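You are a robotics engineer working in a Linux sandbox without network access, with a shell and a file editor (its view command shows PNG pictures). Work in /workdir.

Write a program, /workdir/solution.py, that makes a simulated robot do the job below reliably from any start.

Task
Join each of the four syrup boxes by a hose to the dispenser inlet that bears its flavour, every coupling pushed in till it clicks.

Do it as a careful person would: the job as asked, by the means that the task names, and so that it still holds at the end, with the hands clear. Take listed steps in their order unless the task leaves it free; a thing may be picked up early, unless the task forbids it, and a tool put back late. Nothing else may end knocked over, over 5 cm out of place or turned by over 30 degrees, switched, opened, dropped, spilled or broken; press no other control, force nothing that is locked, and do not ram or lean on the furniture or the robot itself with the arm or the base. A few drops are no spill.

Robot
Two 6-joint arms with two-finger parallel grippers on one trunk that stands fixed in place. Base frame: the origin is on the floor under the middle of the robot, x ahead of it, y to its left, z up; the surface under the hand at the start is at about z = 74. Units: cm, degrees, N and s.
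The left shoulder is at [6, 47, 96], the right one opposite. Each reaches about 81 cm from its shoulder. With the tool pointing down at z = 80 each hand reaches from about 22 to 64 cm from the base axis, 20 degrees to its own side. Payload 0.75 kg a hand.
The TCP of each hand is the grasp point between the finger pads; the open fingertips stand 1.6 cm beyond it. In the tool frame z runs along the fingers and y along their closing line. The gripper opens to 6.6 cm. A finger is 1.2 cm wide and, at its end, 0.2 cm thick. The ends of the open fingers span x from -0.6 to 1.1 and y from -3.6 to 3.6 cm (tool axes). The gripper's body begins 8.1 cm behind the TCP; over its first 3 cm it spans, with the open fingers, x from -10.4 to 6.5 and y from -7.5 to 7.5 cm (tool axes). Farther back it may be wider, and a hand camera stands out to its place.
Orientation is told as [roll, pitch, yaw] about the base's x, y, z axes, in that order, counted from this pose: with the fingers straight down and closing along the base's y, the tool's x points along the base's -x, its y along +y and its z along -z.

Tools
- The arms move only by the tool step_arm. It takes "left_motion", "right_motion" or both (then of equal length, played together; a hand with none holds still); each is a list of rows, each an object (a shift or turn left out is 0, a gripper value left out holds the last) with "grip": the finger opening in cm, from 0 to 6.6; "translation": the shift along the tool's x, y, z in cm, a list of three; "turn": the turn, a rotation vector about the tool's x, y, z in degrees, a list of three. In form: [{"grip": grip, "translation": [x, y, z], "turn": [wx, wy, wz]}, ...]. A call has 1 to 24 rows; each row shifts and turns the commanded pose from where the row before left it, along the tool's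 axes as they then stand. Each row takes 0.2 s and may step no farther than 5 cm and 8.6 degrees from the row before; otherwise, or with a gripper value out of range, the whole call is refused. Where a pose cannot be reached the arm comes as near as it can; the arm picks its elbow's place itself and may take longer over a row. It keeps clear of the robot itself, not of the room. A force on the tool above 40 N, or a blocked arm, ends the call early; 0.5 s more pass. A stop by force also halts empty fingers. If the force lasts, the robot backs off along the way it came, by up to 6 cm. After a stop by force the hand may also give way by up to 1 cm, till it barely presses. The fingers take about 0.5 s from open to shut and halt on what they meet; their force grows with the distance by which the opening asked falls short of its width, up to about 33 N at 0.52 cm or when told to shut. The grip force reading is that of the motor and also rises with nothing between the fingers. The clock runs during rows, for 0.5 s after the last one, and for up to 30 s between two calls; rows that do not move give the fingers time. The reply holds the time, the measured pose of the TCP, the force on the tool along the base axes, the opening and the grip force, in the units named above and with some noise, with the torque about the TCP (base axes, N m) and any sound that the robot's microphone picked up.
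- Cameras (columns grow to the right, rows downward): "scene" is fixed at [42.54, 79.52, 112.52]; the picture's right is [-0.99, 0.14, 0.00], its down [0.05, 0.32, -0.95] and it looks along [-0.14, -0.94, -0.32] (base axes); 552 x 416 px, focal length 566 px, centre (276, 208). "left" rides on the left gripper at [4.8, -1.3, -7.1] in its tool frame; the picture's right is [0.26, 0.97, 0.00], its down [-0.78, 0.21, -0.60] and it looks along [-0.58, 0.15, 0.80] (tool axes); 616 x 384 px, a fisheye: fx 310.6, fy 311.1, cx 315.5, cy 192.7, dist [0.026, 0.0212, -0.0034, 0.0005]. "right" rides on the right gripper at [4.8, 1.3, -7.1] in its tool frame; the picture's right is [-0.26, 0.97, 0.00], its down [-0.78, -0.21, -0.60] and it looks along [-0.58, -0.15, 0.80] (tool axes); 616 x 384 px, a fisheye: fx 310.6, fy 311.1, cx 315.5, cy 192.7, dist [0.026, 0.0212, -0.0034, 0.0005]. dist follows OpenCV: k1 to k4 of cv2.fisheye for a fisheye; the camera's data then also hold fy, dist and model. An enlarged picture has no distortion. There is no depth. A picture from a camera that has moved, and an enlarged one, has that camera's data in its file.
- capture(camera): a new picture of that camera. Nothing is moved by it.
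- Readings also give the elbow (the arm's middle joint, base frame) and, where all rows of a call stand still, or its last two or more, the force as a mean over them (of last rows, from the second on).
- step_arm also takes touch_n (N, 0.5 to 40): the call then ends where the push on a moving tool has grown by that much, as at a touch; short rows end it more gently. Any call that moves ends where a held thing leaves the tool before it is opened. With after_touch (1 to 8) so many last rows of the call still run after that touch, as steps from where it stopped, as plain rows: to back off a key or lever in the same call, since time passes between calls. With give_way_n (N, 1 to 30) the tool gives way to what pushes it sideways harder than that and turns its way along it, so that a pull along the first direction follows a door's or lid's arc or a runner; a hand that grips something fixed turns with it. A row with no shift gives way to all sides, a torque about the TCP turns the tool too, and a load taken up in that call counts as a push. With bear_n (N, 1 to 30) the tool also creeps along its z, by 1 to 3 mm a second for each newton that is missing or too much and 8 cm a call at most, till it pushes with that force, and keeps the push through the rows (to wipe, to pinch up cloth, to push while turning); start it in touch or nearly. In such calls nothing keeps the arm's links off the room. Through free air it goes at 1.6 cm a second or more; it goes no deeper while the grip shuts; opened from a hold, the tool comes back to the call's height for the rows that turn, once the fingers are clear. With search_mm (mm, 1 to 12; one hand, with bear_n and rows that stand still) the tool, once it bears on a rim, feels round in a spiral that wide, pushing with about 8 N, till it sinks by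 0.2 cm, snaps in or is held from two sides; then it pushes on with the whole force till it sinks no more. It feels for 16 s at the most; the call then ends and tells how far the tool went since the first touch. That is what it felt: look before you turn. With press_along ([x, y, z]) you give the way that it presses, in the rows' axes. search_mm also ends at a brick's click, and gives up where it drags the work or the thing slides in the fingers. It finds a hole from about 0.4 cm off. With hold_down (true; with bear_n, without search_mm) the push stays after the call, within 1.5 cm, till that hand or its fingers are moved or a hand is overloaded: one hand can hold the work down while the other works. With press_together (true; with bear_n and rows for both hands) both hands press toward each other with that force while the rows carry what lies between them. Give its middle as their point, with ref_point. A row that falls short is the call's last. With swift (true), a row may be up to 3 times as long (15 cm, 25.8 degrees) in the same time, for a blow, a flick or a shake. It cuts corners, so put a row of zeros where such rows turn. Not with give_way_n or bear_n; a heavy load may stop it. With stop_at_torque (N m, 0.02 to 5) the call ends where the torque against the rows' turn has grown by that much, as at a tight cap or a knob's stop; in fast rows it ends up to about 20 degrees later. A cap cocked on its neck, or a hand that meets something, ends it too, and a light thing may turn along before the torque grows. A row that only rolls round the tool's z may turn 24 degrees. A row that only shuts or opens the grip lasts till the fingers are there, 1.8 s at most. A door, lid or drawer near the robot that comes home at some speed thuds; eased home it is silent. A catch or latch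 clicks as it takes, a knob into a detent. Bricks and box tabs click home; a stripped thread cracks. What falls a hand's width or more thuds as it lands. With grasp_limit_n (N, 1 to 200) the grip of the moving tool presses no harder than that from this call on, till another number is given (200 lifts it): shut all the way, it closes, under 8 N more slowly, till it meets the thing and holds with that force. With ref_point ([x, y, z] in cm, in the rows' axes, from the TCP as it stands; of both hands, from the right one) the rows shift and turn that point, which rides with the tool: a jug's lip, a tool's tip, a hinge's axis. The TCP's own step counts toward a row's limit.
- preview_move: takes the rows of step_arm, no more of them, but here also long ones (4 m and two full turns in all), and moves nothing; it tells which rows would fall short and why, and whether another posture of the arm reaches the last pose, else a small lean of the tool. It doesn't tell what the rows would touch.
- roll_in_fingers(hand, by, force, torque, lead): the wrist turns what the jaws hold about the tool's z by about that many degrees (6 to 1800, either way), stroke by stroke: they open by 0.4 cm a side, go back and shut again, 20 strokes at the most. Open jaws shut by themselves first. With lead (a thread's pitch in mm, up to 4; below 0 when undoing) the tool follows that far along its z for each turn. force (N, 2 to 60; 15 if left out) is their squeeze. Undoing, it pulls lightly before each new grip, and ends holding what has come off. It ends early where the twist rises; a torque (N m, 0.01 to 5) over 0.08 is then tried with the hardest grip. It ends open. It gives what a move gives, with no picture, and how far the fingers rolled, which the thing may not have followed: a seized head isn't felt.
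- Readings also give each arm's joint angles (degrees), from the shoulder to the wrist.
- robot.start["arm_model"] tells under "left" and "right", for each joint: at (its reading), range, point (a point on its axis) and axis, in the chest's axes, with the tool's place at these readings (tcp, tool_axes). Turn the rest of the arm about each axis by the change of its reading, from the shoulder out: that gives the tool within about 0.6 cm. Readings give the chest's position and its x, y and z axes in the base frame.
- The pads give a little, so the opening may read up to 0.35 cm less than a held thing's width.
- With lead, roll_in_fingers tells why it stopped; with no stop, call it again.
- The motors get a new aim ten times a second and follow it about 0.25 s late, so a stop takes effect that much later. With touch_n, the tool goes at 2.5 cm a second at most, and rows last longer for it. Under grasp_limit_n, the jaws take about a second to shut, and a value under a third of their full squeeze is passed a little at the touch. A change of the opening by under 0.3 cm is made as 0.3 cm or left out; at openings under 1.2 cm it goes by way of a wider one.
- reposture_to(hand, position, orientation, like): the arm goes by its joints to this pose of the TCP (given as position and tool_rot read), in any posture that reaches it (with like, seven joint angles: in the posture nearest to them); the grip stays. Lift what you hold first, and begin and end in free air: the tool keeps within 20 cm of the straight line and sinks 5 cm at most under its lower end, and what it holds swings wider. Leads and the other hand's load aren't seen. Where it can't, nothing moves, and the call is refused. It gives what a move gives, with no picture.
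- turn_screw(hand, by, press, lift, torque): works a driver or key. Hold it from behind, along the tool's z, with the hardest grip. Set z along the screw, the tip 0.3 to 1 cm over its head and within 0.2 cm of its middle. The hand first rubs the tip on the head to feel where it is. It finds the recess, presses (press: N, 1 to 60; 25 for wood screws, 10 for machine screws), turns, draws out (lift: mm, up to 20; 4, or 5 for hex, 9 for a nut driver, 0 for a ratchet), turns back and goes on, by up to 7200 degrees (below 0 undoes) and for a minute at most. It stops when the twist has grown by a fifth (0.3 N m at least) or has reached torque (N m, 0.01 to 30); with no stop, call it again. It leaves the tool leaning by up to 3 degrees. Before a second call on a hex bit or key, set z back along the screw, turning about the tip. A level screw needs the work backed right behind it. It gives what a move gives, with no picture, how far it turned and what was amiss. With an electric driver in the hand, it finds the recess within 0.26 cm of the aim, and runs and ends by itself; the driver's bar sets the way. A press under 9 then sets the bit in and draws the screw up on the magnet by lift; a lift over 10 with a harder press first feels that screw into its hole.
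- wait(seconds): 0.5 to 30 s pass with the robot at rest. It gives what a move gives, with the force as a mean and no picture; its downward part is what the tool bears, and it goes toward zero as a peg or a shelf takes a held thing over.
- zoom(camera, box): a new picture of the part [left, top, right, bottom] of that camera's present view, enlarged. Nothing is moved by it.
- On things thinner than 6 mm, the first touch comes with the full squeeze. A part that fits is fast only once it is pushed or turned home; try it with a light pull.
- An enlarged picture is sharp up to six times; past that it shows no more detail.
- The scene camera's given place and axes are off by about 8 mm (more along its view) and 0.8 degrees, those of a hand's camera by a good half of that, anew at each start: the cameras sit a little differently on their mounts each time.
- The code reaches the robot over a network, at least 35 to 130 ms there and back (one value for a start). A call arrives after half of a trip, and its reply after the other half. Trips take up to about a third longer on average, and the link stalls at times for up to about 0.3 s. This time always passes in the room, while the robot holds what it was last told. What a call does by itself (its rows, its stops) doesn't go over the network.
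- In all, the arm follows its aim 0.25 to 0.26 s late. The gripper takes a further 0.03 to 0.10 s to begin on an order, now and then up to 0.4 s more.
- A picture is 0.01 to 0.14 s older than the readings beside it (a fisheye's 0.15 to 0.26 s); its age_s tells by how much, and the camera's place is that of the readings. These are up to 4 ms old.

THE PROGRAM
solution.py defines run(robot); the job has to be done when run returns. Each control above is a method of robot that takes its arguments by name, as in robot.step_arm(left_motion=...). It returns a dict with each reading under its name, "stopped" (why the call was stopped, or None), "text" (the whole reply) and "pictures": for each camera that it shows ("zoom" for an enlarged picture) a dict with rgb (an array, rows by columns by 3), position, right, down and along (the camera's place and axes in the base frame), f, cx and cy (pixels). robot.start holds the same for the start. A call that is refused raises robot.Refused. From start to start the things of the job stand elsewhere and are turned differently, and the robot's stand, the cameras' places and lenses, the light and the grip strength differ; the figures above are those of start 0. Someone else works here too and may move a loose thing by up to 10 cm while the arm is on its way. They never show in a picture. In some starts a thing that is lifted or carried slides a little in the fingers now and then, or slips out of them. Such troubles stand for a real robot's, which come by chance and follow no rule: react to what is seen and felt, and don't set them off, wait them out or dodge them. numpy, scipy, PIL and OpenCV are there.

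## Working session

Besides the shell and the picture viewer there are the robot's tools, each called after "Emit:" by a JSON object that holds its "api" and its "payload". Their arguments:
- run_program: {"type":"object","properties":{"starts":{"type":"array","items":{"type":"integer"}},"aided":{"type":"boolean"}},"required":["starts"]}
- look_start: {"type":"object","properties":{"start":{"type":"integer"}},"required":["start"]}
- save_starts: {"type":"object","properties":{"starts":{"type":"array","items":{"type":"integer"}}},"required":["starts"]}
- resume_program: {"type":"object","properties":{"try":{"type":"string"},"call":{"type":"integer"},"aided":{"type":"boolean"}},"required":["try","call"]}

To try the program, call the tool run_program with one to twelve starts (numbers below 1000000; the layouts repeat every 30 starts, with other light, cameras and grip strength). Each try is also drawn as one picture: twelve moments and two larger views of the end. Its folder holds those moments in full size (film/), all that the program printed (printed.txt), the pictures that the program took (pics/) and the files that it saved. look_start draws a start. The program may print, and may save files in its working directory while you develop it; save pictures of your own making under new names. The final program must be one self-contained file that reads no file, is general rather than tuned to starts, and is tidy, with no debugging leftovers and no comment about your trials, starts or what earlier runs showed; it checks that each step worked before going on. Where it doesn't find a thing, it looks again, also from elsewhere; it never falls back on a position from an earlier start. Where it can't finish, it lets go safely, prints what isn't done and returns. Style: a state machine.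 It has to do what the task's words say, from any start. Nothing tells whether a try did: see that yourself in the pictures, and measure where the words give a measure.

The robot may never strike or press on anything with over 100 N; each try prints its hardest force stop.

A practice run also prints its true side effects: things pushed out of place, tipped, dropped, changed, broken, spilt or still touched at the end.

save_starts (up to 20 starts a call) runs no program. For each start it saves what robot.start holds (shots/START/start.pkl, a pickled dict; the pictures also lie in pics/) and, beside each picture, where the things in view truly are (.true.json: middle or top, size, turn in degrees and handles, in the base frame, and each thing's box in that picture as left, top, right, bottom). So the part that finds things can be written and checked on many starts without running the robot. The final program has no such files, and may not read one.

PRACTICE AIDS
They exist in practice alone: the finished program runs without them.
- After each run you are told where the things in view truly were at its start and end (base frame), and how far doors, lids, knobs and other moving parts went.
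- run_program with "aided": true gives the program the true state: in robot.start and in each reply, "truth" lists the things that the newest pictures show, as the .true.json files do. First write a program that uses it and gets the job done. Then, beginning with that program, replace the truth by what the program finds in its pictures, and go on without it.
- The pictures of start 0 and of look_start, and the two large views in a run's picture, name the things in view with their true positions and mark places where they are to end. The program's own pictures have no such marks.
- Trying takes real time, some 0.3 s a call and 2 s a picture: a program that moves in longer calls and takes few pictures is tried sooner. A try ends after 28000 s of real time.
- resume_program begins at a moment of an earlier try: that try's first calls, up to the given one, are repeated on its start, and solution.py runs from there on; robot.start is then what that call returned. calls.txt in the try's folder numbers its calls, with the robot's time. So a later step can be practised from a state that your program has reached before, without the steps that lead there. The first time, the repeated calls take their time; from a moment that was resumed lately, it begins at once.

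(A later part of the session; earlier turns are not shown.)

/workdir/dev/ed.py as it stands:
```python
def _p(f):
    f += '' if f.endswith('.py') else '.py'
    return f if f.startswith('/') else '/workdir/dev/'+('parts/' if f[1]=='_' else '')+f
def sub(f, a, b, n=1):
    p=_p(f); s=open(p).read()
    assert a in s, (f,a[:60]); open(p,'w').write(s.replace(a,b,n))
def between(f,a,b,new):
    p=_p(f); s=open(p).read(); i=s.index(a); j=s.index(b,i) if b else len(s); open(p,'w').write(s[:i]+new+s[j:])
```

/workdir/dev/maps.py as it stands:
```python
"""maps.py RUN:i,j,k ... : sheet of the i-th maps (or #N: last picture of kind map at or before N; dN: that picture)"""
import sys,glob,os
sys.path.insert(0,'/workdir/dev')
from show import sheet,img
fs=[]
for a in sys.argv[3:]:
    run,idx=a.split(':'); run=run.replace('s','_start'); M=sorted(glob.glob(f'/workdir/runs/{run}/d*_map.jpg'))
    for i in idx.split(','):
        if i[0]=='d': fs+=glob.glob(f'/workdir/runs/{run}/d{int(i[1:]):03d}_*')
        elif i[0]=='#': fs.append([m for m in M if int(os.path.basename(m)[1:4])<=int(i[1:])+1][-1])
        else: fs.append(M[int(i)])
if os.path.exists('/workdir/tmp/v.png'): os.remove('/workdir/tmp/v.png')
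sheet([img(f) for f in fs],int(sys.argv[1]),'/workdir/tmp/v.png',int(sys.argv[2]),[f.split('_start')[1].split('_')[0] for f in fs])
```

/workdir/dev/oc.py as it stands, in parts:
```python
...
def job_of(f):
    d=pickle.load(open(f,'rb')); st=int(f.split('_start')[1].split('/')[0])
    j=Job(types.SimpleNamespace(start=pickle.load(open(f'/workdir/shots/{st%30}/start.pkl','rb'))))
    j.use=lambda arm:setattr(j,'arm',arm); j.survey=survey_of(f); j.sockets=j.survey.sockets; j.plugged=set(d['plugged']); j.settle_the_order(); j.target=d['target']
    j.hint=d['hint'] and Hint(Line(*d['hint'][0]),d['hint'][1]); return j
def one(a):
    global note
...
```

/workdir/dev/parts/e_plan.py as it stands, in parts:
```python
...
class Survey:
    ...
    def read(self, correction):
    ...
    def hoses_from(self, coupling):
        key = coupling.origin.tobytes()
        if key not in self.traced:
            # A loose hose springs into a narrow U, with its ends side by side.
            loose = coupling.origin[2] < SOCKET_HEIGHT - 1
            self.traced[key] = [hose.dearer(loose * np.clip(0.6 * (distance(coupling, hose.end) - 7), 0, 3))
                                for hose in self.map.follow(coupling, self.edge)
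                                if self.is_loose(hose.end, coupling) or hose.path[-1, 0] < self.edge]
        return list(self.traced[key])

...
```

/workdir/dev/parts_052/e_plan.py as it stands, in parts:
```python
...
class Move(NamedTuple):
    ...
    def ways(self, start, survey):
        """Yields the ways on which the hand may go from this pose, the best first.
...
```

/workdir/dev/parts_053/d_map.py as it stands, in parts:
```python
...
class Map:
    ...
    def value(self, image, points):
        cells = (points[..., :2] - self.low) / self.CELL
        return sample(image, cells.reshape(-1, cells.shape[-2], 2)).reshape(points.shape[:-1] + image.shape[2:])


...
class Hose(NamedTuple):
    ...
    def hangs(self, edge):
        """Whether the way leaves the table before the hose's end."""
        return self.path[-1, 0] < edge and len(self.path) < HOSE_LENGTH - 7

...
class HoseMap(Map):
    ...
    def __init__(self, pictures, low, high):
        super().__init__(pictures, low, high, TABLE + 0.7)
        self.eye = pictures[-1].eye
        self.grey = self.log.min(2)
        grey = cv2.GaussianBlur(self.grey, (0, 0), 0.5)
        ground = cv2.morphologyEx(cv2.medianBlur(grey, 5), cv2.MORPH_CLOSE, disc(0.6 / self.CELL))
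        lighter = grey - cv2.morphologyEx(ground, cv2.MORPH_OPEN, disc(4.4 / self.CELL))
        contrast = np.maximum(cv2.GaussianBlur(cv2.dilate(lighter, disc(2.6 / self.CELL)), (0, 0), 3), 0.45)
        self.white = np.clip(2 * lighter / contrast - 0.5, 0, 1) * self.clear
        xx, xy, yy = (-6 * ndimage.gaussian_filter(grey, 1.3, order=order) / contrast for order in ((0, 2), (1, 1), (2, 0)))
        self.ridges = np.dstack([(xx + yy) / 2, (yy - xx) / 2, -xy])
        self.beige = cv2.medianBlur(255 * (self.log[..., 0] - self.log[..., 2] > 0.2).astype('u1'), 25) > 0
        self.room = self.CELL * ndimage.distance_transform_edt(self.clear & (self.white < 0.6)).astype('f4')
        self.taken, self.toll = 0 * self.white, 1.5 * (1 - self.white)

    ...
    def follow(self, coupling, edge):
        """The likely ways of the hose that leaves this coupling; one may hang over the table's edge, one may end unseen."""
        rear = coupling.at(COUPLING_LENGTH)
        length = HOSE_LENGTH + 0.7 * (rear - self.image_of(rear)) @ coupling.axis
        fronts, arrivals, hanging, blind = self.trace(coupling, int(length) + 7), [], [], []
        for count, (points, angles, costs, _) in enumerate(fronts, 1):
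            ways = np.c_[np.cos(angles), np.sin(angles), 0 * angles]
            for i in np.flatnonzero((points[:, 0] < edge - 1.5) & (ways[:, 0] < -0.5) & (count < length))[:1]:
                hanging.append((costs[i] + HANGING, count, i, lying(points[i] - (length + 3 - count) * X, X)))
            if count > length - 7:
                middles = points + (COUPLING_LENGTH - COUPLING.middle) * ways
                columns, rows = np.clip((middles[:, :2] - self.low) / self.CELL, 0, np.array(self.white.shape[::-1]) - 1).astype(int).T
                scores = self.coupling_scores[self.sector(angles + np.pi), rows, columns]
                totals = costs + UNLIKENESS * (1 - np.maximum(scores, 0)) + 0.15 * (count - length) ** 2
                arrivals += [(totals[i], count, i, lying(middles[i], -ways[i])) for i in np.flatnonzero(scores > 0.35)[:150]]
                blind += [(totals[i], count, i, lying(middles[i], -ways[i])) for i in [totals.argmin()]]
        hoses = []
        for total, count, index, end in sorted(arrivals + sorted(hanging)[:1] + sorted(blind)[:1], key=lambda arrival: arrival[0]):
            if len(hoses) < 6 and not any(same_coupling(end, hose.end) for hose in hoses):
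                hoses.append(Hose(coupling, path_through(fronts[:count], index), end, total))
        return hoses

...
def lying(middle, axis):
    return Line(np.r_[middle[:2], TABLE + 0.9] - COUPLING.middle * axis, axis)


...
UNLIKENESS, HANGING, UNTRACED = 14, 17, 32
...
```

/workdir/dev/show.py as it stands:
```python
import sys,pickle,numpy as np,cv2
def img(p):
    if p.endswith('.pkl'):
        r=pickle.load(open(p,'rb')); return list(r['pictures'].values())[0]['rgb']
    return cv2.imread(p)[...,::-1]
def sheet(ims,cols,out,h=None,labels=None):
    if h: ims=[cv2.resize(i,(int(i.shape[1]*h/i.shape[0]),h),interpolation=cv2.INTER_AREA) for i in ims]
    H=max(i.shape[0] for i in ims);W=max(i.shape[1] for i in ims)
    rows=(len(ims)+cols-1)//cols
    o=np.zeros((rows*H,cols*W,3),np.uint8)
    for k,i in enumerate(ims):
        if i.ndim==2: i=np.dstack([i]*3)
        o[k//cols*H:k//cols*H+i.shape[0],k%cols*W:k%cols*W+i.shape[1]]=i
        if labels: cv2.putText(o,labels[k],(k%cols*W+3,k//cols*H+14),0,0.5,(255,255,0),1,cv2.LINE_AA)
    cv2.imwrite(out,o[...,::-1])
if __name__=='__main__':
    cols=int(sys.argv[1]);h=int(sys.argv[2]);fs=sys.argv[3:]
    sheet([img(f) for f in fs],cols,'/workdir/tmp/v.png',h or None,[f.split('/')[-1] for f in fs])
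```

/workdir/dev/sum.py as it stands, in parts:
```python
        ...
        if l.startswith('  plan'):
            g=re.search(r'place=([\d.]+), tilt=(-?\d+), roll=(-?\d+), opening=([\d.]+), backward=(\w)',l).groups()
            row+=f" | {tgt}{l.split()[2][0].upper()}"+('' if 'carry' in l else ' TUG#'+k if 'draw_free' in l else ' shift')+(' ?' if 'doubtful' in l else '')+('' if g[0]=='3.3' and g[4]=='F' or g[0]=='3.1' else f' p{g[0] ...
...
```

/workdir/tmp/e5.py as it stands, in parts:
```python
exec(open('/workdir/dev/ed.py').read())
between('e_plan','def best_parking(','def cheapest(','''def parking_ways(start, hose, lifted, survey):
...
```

View /workdir/tmp/v.png

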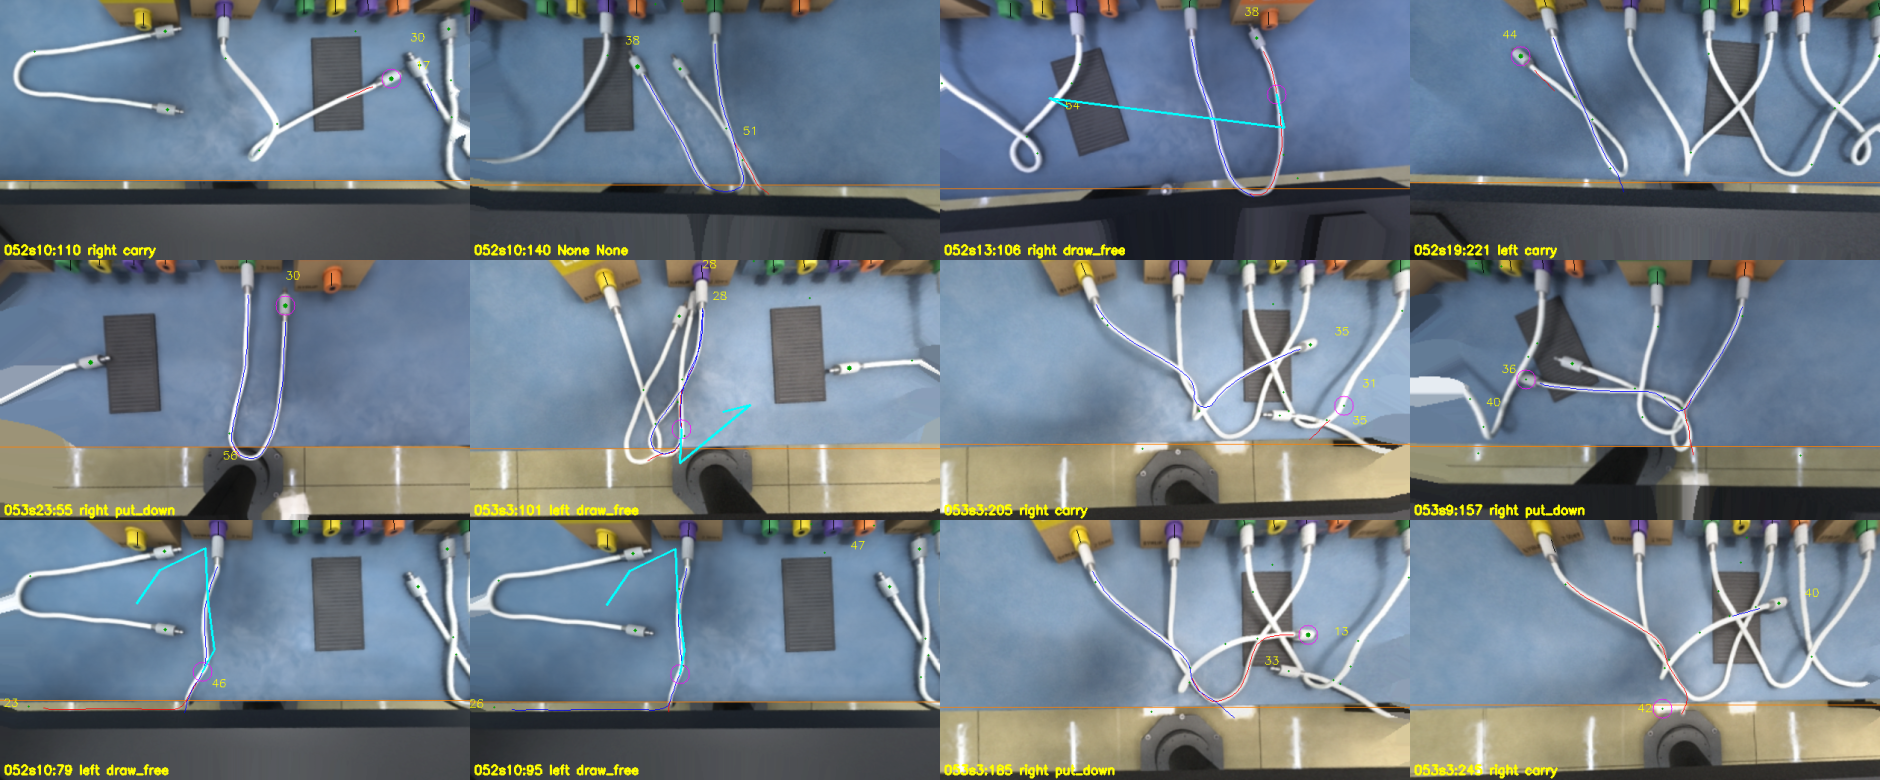

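```bash
cd /workdir; cat > tmp/e6.py <<'EOF'
exec(open('/workdir/dev/ed.py').read())
between('d_map',"        self.beige = cv2.medianBlur(","        self.room =","""        floor = np.clip((self.log[..., 0] - self.log[..., 2] - 0.15) / 0.1, 0, 1)
        self.beige = cv2.medianBlur(255 * (floor > 0.5).astype('u1'), 25) > 0
""")
sub('d_map',"0 * self.white, 1.5 * (1 - self.white)","0 * self.white, 1.5 * (1 - self.white) + 0.7 * floor * self.white")
between('d_map',"            for i in np.flatnonzero((points[:, 0] < edge - 1.5)","            if count > length - 7:","""            for i in np.flatnonzero((points[:, 0] < edge + 0.5) & (ways[:, 0] < -0.15) & (count < length))[:1]:
                # A hose that drops over the edge goes out of sight there.
                ahead = self.value(self.room, (points[i] + np.outer([2, 3], ways[i]))[None]).min()
                hanging.append((costs[i] + HANGING + 6 * max(0, 1 - ahead), count, i, lying(points[i] - (length + 3 - count) * X, X)))
""")
sub('d_map',"return self.path[-1, 0] < edge and len","return self.path[-1, 0] < edge + 1 and len")
sub('e_plan',"or hose.path[-1, 0] < self.edge]","or hose.hangs(self.edge) or hose.path[-1, 0] < self.edge]")
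sub('oc',"j.target=d['target']\n","j.target=d['target']\n    if os.environ.get('INLET'): j.target=next(k for k in d['plugged'] if j.side_of[k[0]]==d['side'] and k[1]=='box')[:1]+('inlet',)\n")
EOF
python3 tmp/e6.py; export OMP_NUM_THREADS=1 OPENBLAS_NUM_THREADS=1; python3 tmp/hg.py b | cut -c1-900;  grep -E "^  (target|plan|rest|laid|roll)|SETB" runs/053_start3/log.txt | awk -F'#' '$2>=128 && $2<=206' | sed 's/Grasp//; s/backward=//; s/on_hose.*deeper=0//' | cut -c1-150; python3 dev/maps.py 4 270 053s3:#134,#139,#144,#150,#155,#180,#185,#190,#195,#200 053s9:#80,#86,#91,#99,#104,#113
```

```text
hanging [('051s37:002', 23), ('051s37:007', 23), ('052s10:064', 18), ('052s10:069', 10), ('052s10:074', 9), ('052s10:079', 4), ('052s10:080', 19), ('052s10:085', 12), ('052s10:090', 10), ('052s10:095', 11), ('052s10:241', 18), ('052s10:246', 11), ('052s10:251', 4), ('052s10:253', 9), ('052s19:083', 19), ('052s19:111', 13), ('052s20:089', 27), ('052s9:070', 27)]
157 wrong 15 doubt 18 false hanging [('052s10:110', -62), ('052s10:128', 7), ('052s10:129', 6), ('052s10:134', 0), ('052s10:140', 2), ('052s13:106', 0), ('052s16:072', 6), ('052s16:077', 2), ('052s19:216', 7), ('052s19:221', -4), ('053s13:160', 4), ('053s13:180', -85), ('053s23:055', 3), ('053s23:056', -1), ('053s3:101', -4), ('053s3:102', 2), ('053s3:185', -6), ('053s3:205', -1), ('053s3:210', 1), ('053s3:215', -2), ('053s3:220', -6), ('053s3:245', -3), ('053s3:250', 7), ('053s3:255', 3), ('053s3:260', 7), ('053s3:266', -4), ('053s3:271', 0), ('053s3:276', 0), ('053s9:156', 5), ('053s9:157', -12), ('053s9:172', 7)]
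  target ('mint', 'inlet') {('left', 25): np.float64(2.0), ('left', 35): np.float64(1.3)} #131
  plan 0.00 right L([40.55 -7.35 74.9 ] [ 0.13 -0.99  0.  ]) (place=3.3, tilt=25, roll=0, opening=3.4, False, ) put_down  #131
  rest 2.31 L([41.64 11.78 74.9 ] [-0.26 -0.97  0.  ]) -18 #135
  laid [-0.09 -0.02  0.28] #135
  target ('mint', 'inlet') {('left', 25): np.float64(2.7), ('left', 35): np.float64(1.8)} #136
  plan 0.00 left L([42.26 10.93 74.9 ] [-0.13 -0.99  0.  ]) (place=3.3, tilt=0, roll=0, opening=3.4, False, ) put_down  #136
  rest 2.90 L([38.54 12.6  74.9 ] [-0.19 -0.98  0.  ]) -10 #140
  laid [-0.02  0.09  0.24] #140
  target ('mint', 'inlet') {('left', 25): np.float64(2.3), ('left', 35): np.float64(1.6), ('right', 25): np.float64(3.0), ('right', 35): np.float64(1.
  plan 0.00 right L([37.6  11.87 74.9 ] [-0. -1.  0.]) (place=3.3, tilt=35, roll=0, opening=3.4, False, ) carry  #141
  roll None place 3.47 tilt 30.18 #149
SETBACK carry the coupling cannot be plugged in as it lies in the fingers #149
  rest 0.57 L([43.18 -5.48 74.9 ] [-0.27 -0.96  0.  ]) 0 #149
  laid [-0.43 -0.36 -0.06] #149
  target ('mint', 'inlet') {('left', 25): np.float64(1.7), ('left', 35): np.float64(1.0)} #150
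  plan 0.00 right L([43.26 -3.7  74.9 ] [-0.13 -0.99  0.  ]) (place=3.3, tilt=25, roll=0, opening=3.4, False, ) put_down  #150
  rest 6.24 L([37.38 14.14 74.9 ] [-0.12 -0.99  0.  ]) -18 #154
  laid [-0.22 -0.15 -0.05] #154
  target ('mint', 'inlet') {('left', 25): np.float64(2.5), ('left', 35): np.float64(1.7), ('right', 25): np.float64(7.1), ('right', 35): np.float64(4.
  plan 0.00 right L([37.7  12.21 74.9 ] [-0. -1.  0.]) (place=3.3, tilt=35, roll=0, opening=3.4, False, ) carry  #155
  roll (np.float64(9.5791456902208), np.float64(27.5)) place 3.31 tilt 35.03 #163
  target ('lemon', 'inlet') {('right', 25): np.float64(5.3), ('right', 35): np.float64(3.2)} #180
  plan 0.00 left L([57.33 18.67 74.9 ] [-0.99  0.13  0.  ]) (place=3.3, tilt=25, roll=-10, opening=3.4, False, ) put_down  #180
  rest 3.48 L([ 41.11 -12.39  74.9 ] [-0.25  0.97  0.  ]) 18 #184
  laid [-0.01  0.07  0.42] #184
  target ('lemon', 'inlet') {('right', 25): np.float64(5.2), ('right', 35): np.float64(2.6)} #185
  plan 0.00 right L([ 40.3  -13.15  74.9 ] [0. 1. 0.]) (place=3.3, tilt=0, roll=0, opening=3.4, False, ) put_down  #185
  rest 2.18 L([ 42.79 -17.36  74.9 ] [-0.18  0.98  0.  ]) 0 #189
  laid [0.11 0.09 0.37] #189
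  target ('lemon', 'inlet') {('right', 35): np.float64(5.1)} #190
  plan 0.00 right L([ 42.61 -14.6   74.9 ] [-0.13  0.99  0.  ]) (place=3.3, tilt=25, roll=10, opening=3.4, False, ) put_down  #190
  rest 2.48 L([ 39.18 -15.38  74.9 ] [-0.13  0.99  0.  ]) 0 #194
  laid [-0.13 -0.01  0.23] #194
  target ('lemon', 'inlet') {('right', 35): np.float64(4.5)} #195
  plan 0.00 right L([ 39.55 -15.44  74.9 ] [0. 1. 0.]) (place=3.3, tilt=25, roll=10, opening=3.4, False, ) put_down  #195
  rest 1.68 L([ 43.04 -17.8   74.9 ] [-0.18  0.98  0.  ]) 0 #199
  laid [ 0.02 -0.13  0.24] #199
  target ('lemon', 'inlet') {('right', 35): np.float64(5.2)} #200
  plan 0.00 right L([ 43.76 -16.15  74.9 ] [-0.13  0.99  0.  ]) (place=3.3, tilt=25, roll=10, opening=3.4, False, ) put_down  #200
  rest 3.23 L([ 37.67 -15.45  74.9 ] [-0.09  1.    0.  ]) 0 #204
  laid [-0.03 -0.25  0.63] #204
  target ('lemon', 'inlet') {('right', 35): np.float64(5.2)} #205
  plan 0.00 right L([ 36.25 -16.68  74.9 ] [-0.71  0.71  0.  ]) (place=3.3, tilt=35, roll=0, opening=3.4, False, ) carry  #205
```

View /workdir/tmp/v.png

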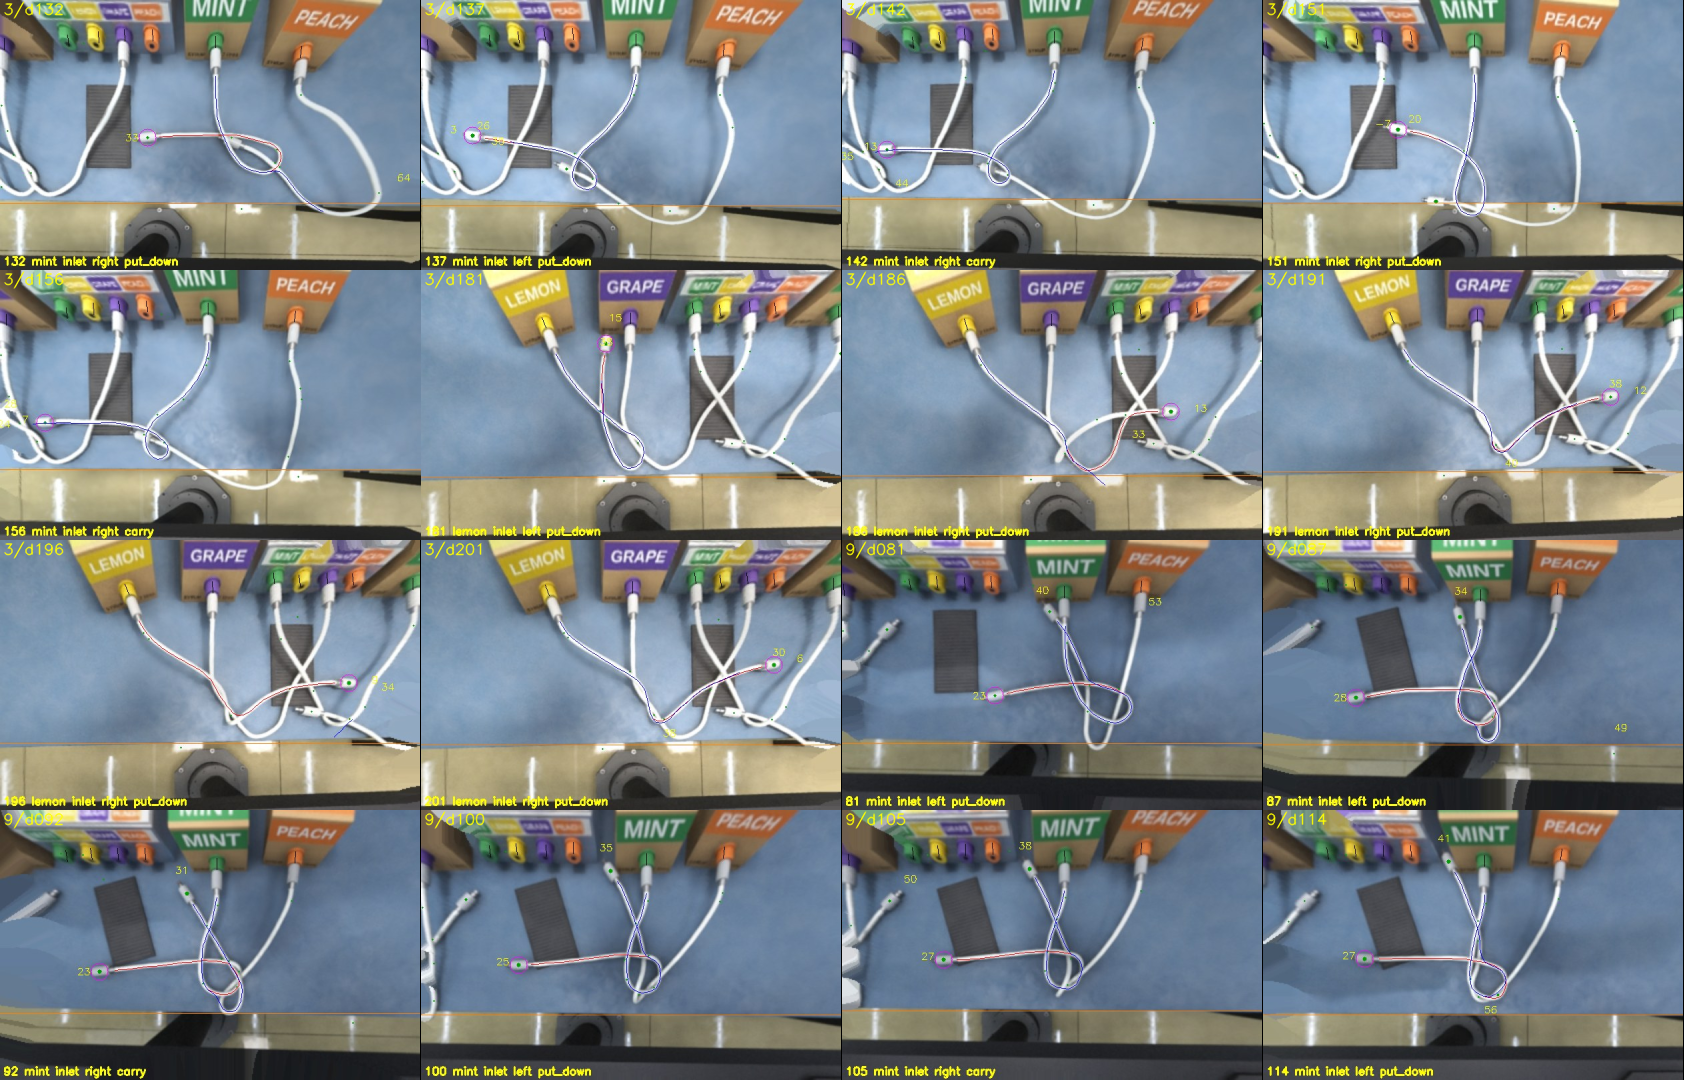

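```bash
cd /workdir; ls; ls dev dev/parts; wc -l dev/parts/*; cat dev/build.sh; cat dev/dbg.py
```

```text
MUJOCO_LOG.TXT
dev
pics
runs
shots
solution.py
start0
tmp
dev:
__pycache__
at.py
build.sh
cal0.py
dbg.py
ed.py
errs.py
ev.py
exp1.py
fit0.py
geo1.py
geo2.py
geo3.py
hs.py
kin.py
lg.sh
lib.py
maps.py
mkres.py
models0.py
oc.py
off.py
pairs.py
parts
parts_027
parts_029
parts_030
parts_037
parts_038
parts_039
parts_044
parts_045
parts_047
parts_048
parts_050
parts_052
parts_053
res.py
seq.py
show.py
sim.py
sr.py
stiff.py
stiff2.py
stiff3.py
stiff4.py
sum.py
sv.py
tr.py
truecam.py
x1.py
x2.py

dev/parts:
a_head.py
b_vision.py
c_arm.py
d_map.py
e_plan.py
f_hand.py
g_job.py
   117 dev/parts/a_head.py
   271 dev/parts/b_vision.py
   172 dev/parts/c_arm.py
   314 dev/parts/d_map.py
   546 dev/parts/e_plan.py
   324 dev/parts/f_hand.py
   351 dev/parts/g_job.py
  2095 total
#!/bin/bash
# build.sh [extra files...] -> solution.py
cd /workdir; cat dev/parts/*.py "$@" > solution.py
# ---- development helpers
import pickle
np.set_printoptions(precision=2, suppress=True, linewidth=220)
def fmt(a):
    if isinstance(a, Line): return f'L({a.origin} {a.axis})'
    if isinstance(a, (float, np.floating)): return f'{a:.2f}'
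    return str(a)
def note(*a):
    with open('log.txt', 'a') as f: print(*[fmt(x) for x in a], f'#{_count[0]}', file=f)
_count = [0]
def save_img(name, rgb):
    _count[0] += 1
    cv2.imwrite(f'd{_count[0]:03d}_{name}.jpg', rgb[..., ::-1], [1, 88])
def draw_fit(picture, shape, line, text=''):
    im = (255 * (picture.rgb / 255.) ** 0.7).astype('u1').copy()
    im[~picture.clear, 2] = 120
    for u in picture.project(shape.outline(line, picture.eye)[0]):
        if np.isfinite(u).all() and np.abs(u).max() < 5000: cv2.circle(im, (int(u[0]), int(u[1])), 1, (255, 0, 0), -1)
    cv2.putText(im, text, (5, 40), 0, 0.8, (255, 255, 0), 2)
    return im
_locate, _refine, _inside = locate, refine, [0]
def locate(picture, shape, *a, **k):
    _inside[0] = 1; r = _locate(picture, shape, *a, **k); _inside[0] = 0
    if r[1] < 0.65 and shape in (SOCKET, COUPLING):
        st = {**{k: v for k, v in picture.__dict__.items() if k not in ('log', 'rgb', 'clear')}, 'rgb': cv2.imencode('.png', picture.rgb)[1], 'clear': np.packbits(picture.clear)}
        pickle.dump((st, shape is SOCKET, tuple(a[0])), open(f'l{_count[0] + 1:03d}.pkl', 'wb'))
    save_img('loc_' + ('S' if shape is SOCKET else 'C'), draw_fit(picture, shape, r[0], f'{r[1]:.2f}')); return r
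def refine(picture, shape, *a, **k):
    r = _refine(picture, shape, *a, **k)
    if not _inside[0]: save_img('ref_' + ('S' if shape is SOCKET else 'C'), draw_fit(picture, shape, r[0], f'{r[1]:.2f}'))
    return r
def truth_marks(things, C=None, S=None):
    C = [] if C is None else C; S = {} if S is None else S
    for t in things:
        if t['name'] == 'syrup hose': hose = t
        if 'coupling' in t['name']:
            c = np.array(t['centre']); k = np.array(hose['corners']); d = np.linalg.norm(k - c, axis=1); a = unit(k[d.argmin()] - c)
            if d.min() < 3.2 and not any(np.linalg.norm(o.at(2.85) - c) < 1 for o in C): C.append(Line(c - 2.85 * a, a))
        if 'box' in t['name']:
            a = heading(np.radians(t['yaw'] + 90)); S[t['name'].split()[0], 'box'] = Line(np.array([*t['centre'][:2], 78.2]) - 11.6 * a, a)
        if 'disp' in t['name']:
            for n, dy in zip(('mint', 'lemon', 'grape', 'peach'), (7.5, 2.5, -2.5, -7.5)): S[n, 'inlet'] = Line(np.array([t['centre'][0] - 11.6, t['centre'][1] + dy, 78.2]), X)
    return C, S

def topdown(m, im=None, k=2):
    if im is None: im=np.clip(np.exp(m.log)-15,0,255).astype('u1')
    elif im.ndim==2: im=np.dstack([(np.clip(im,0,1)*255).astype('u1')]*3)
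    out=cv2.resize(np.ascontiguousarray(np.swapaxes(im,0,1)[::-1,::-1]),None,fx=k,fy=k)
    def px(p):
        c=(np.asarray(p)[...,:2]-m.low)/m.CELL*k
        return np.stack([out.shape[1]-c[...,1],out.shape[0]-c[...,0]],-1).round().astype(int)
    return out,px
_kept = {}
def draw_survey(s, ends=(), coupling=None, text=''):
    im, px = topdown(s.map, k=1.5)
    for k, l in s.sockets.items(): cv2.line(im, px(s.map.image_of(l.origin)), px(s.map.image_of(l.at(2))), (0, 0, 0), 1)
    for c in s.loose: cv2.circle(im, px(c.at(3.1)), 1 + int(2.5 * s.certainty(c)), (0, 160, 0), -1)
    cv2.line(im, px([s.edge, -99]), px([s.edge, 99]), (255, 128, 0), 1)
    for hose, col in zip(ends[:2], ((255, 0, 0), (0, 0, 255))):
        if len(hose.path) > 1: cv2.polylines(im, [px(hose.path)], False, col, 1)
    for _, path, end, cost in ends[:3]:
        cv2.putText(im, f'{cost:.0f}', px(end.at(-1.5)), 0, .5, (255, 255, 0), 1)
    if coupling is not None: cv2.circle(im, px(coupling.at(3.1)), 13, (255, 0, 255), 1)
    cv2.putText(im, text, (5, im.shape[0] - 8), 0, .55, (255, 255, 0), 2)
    return im
_truths = []
_picture = Arm.picture
def _pic(self):
    r = self.robot.capture(camera=self.name); _truths.append(r.get('truth')); del _truths[:-5]
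    return self.develop(r['pictures'][self.name])
Arm.picture = _pic
def true_hoses(truths):
    H = {}
    for t in truths:
        if isinstance(t, dict): t = t.get('things') or sum([v for v in t.values() if isinstance(v, list)], [])
        hose = None
        for x in t or []:
            if x['name'] == 'syrup hose':
                c = np.array(x['centre']); hose = next((k for k in H if np.linalg.norm(c - k) < 0.6), tuple(c)); H.setdefault(hose, [])
            if 'coupling' in x['name'] and hose is not None and not any(np.linalg.norm(np.array(x['centre']) - o) < 0.6 for o in H[hose]): H[hose].append(np.array(x['centre']))
    return list(H.values())
def judge(j):
    H = _kept.get('truth')
    if not H or j.grasp.on_hose: return ''
    p = j.coupling.at(2.85); d, h, c = min(((np.linalg.norm((c - p)[:2]) + 3 * (c[2] > 77.5), i, k) for i, h in enumerate(H) for k, c in enumerate(h)))
    other = [o for k, o in enumerate(H[h]) if k != c]; low = [o for h in H for o in h if o[2] < 73]
    good = (other and np.linalg.norm(other[0] - j.survey.plugged[j.anchor].at(2.85)) < 5) if j.anchor else not (other and other[0][2] > 77.9)
    return f'true {d:.1f} ' + ('' if good and d < 4.5 else 'WRONG ') + ('LOW' if low else '')
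def keep(what, *a):
    if what == 'survey':
        pictures, j, side = a; _count[0] += 1; _kept.pop('ends', None); _kept['truth'] = true_hoses(_truths)
        state = [{**{k: v for k, v in p.__dict__.items() if k not in ('log', 'rgb', 'clear')}, 'rgb': cv2.imencode('.png', p.rgb)[1], 'clear': np.packbits(p.clear)} for p in pictures]
        pickle.dump(dict(pictures=state, known={k: tuple(v) for k, v in j.sockets.items()}, plugged=set(j.plugged), side=side, truth=_kept['truth'], correction=j.corrections[side],
                         target=j.target, hint=j.hint and (tuple(j.hint.place), j.hint.weight)), open(f's{_count[0]:03d}.pkl', 'wb'))
        note('  survey', f's{_count[0]:03d}')
    if what == 'ends': _kept['ends'] = a[1]
    if what == 'plan':
        j, arm = a; note('  judge', judge(j))
        im = draw_survey(j.survey, _kept.get('ends', ()), j.coupling, f'{_count[0] + 1} {j.target[0]} {j.target[1]} {arm.name} {j.after_pick.__name__}')
        if j.grasp.on_hose:
            px = topdown(j.survey.map, k=1.5)[1]; t = j.tug; g = t.stretch.at(3.1); cv2.polylines(im, [px([g] + [p.position for p in t.way])], False, (0, 255, 255), 2); t.hint and cv2.line(im, px(t.hint.place.at(1)), px(t.hint.place.at(5.7)), (0, 255, 0), 2)
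        save_img('map', im)
    if what == 'above':
        area, c, off = a; im, px = topdown(area, k=3); cv2.line(im, px(c.shifted(off).origin), px(c.shifted(off).at(5.7)), (255, 0, 0), 1); save_img('above', im)
    if what == 'final':
        j = a[0]; print('rounds', j.rounds, 'setbacks', j.attempt, 'plugged', len(j.plugged)); pairs = set()
        for side in (1, -1):
            try:
                j.survey_side(side); save_img('map', draw_survey(j.survey, text='final'))
                for h in _kept['truth']:
                    keys = [min(j.sockets, key=lambda k: np.linalg.norm(j.sockets[k].at(-1.4) - c)) if abs(c[2] - 78.2) < 0.25 else ('loose', '') for c in h]
                    if len(keys) == 2: pairs.add(' '.join(sorted(k[0][:2] + k[1][:1] for k in keys)))
            except Setback as e: note('final', e)
        note('PAIRS', sorted(pairs)); j.use(j.arms[1])

Job.MOST_ROUNDS = 38
_recover = Job.recover
def _rec(self, *a):
    if self.attempt >= 13: self.rounds = 99
    return _recover(self, *a)
Job.recover = _rec
```

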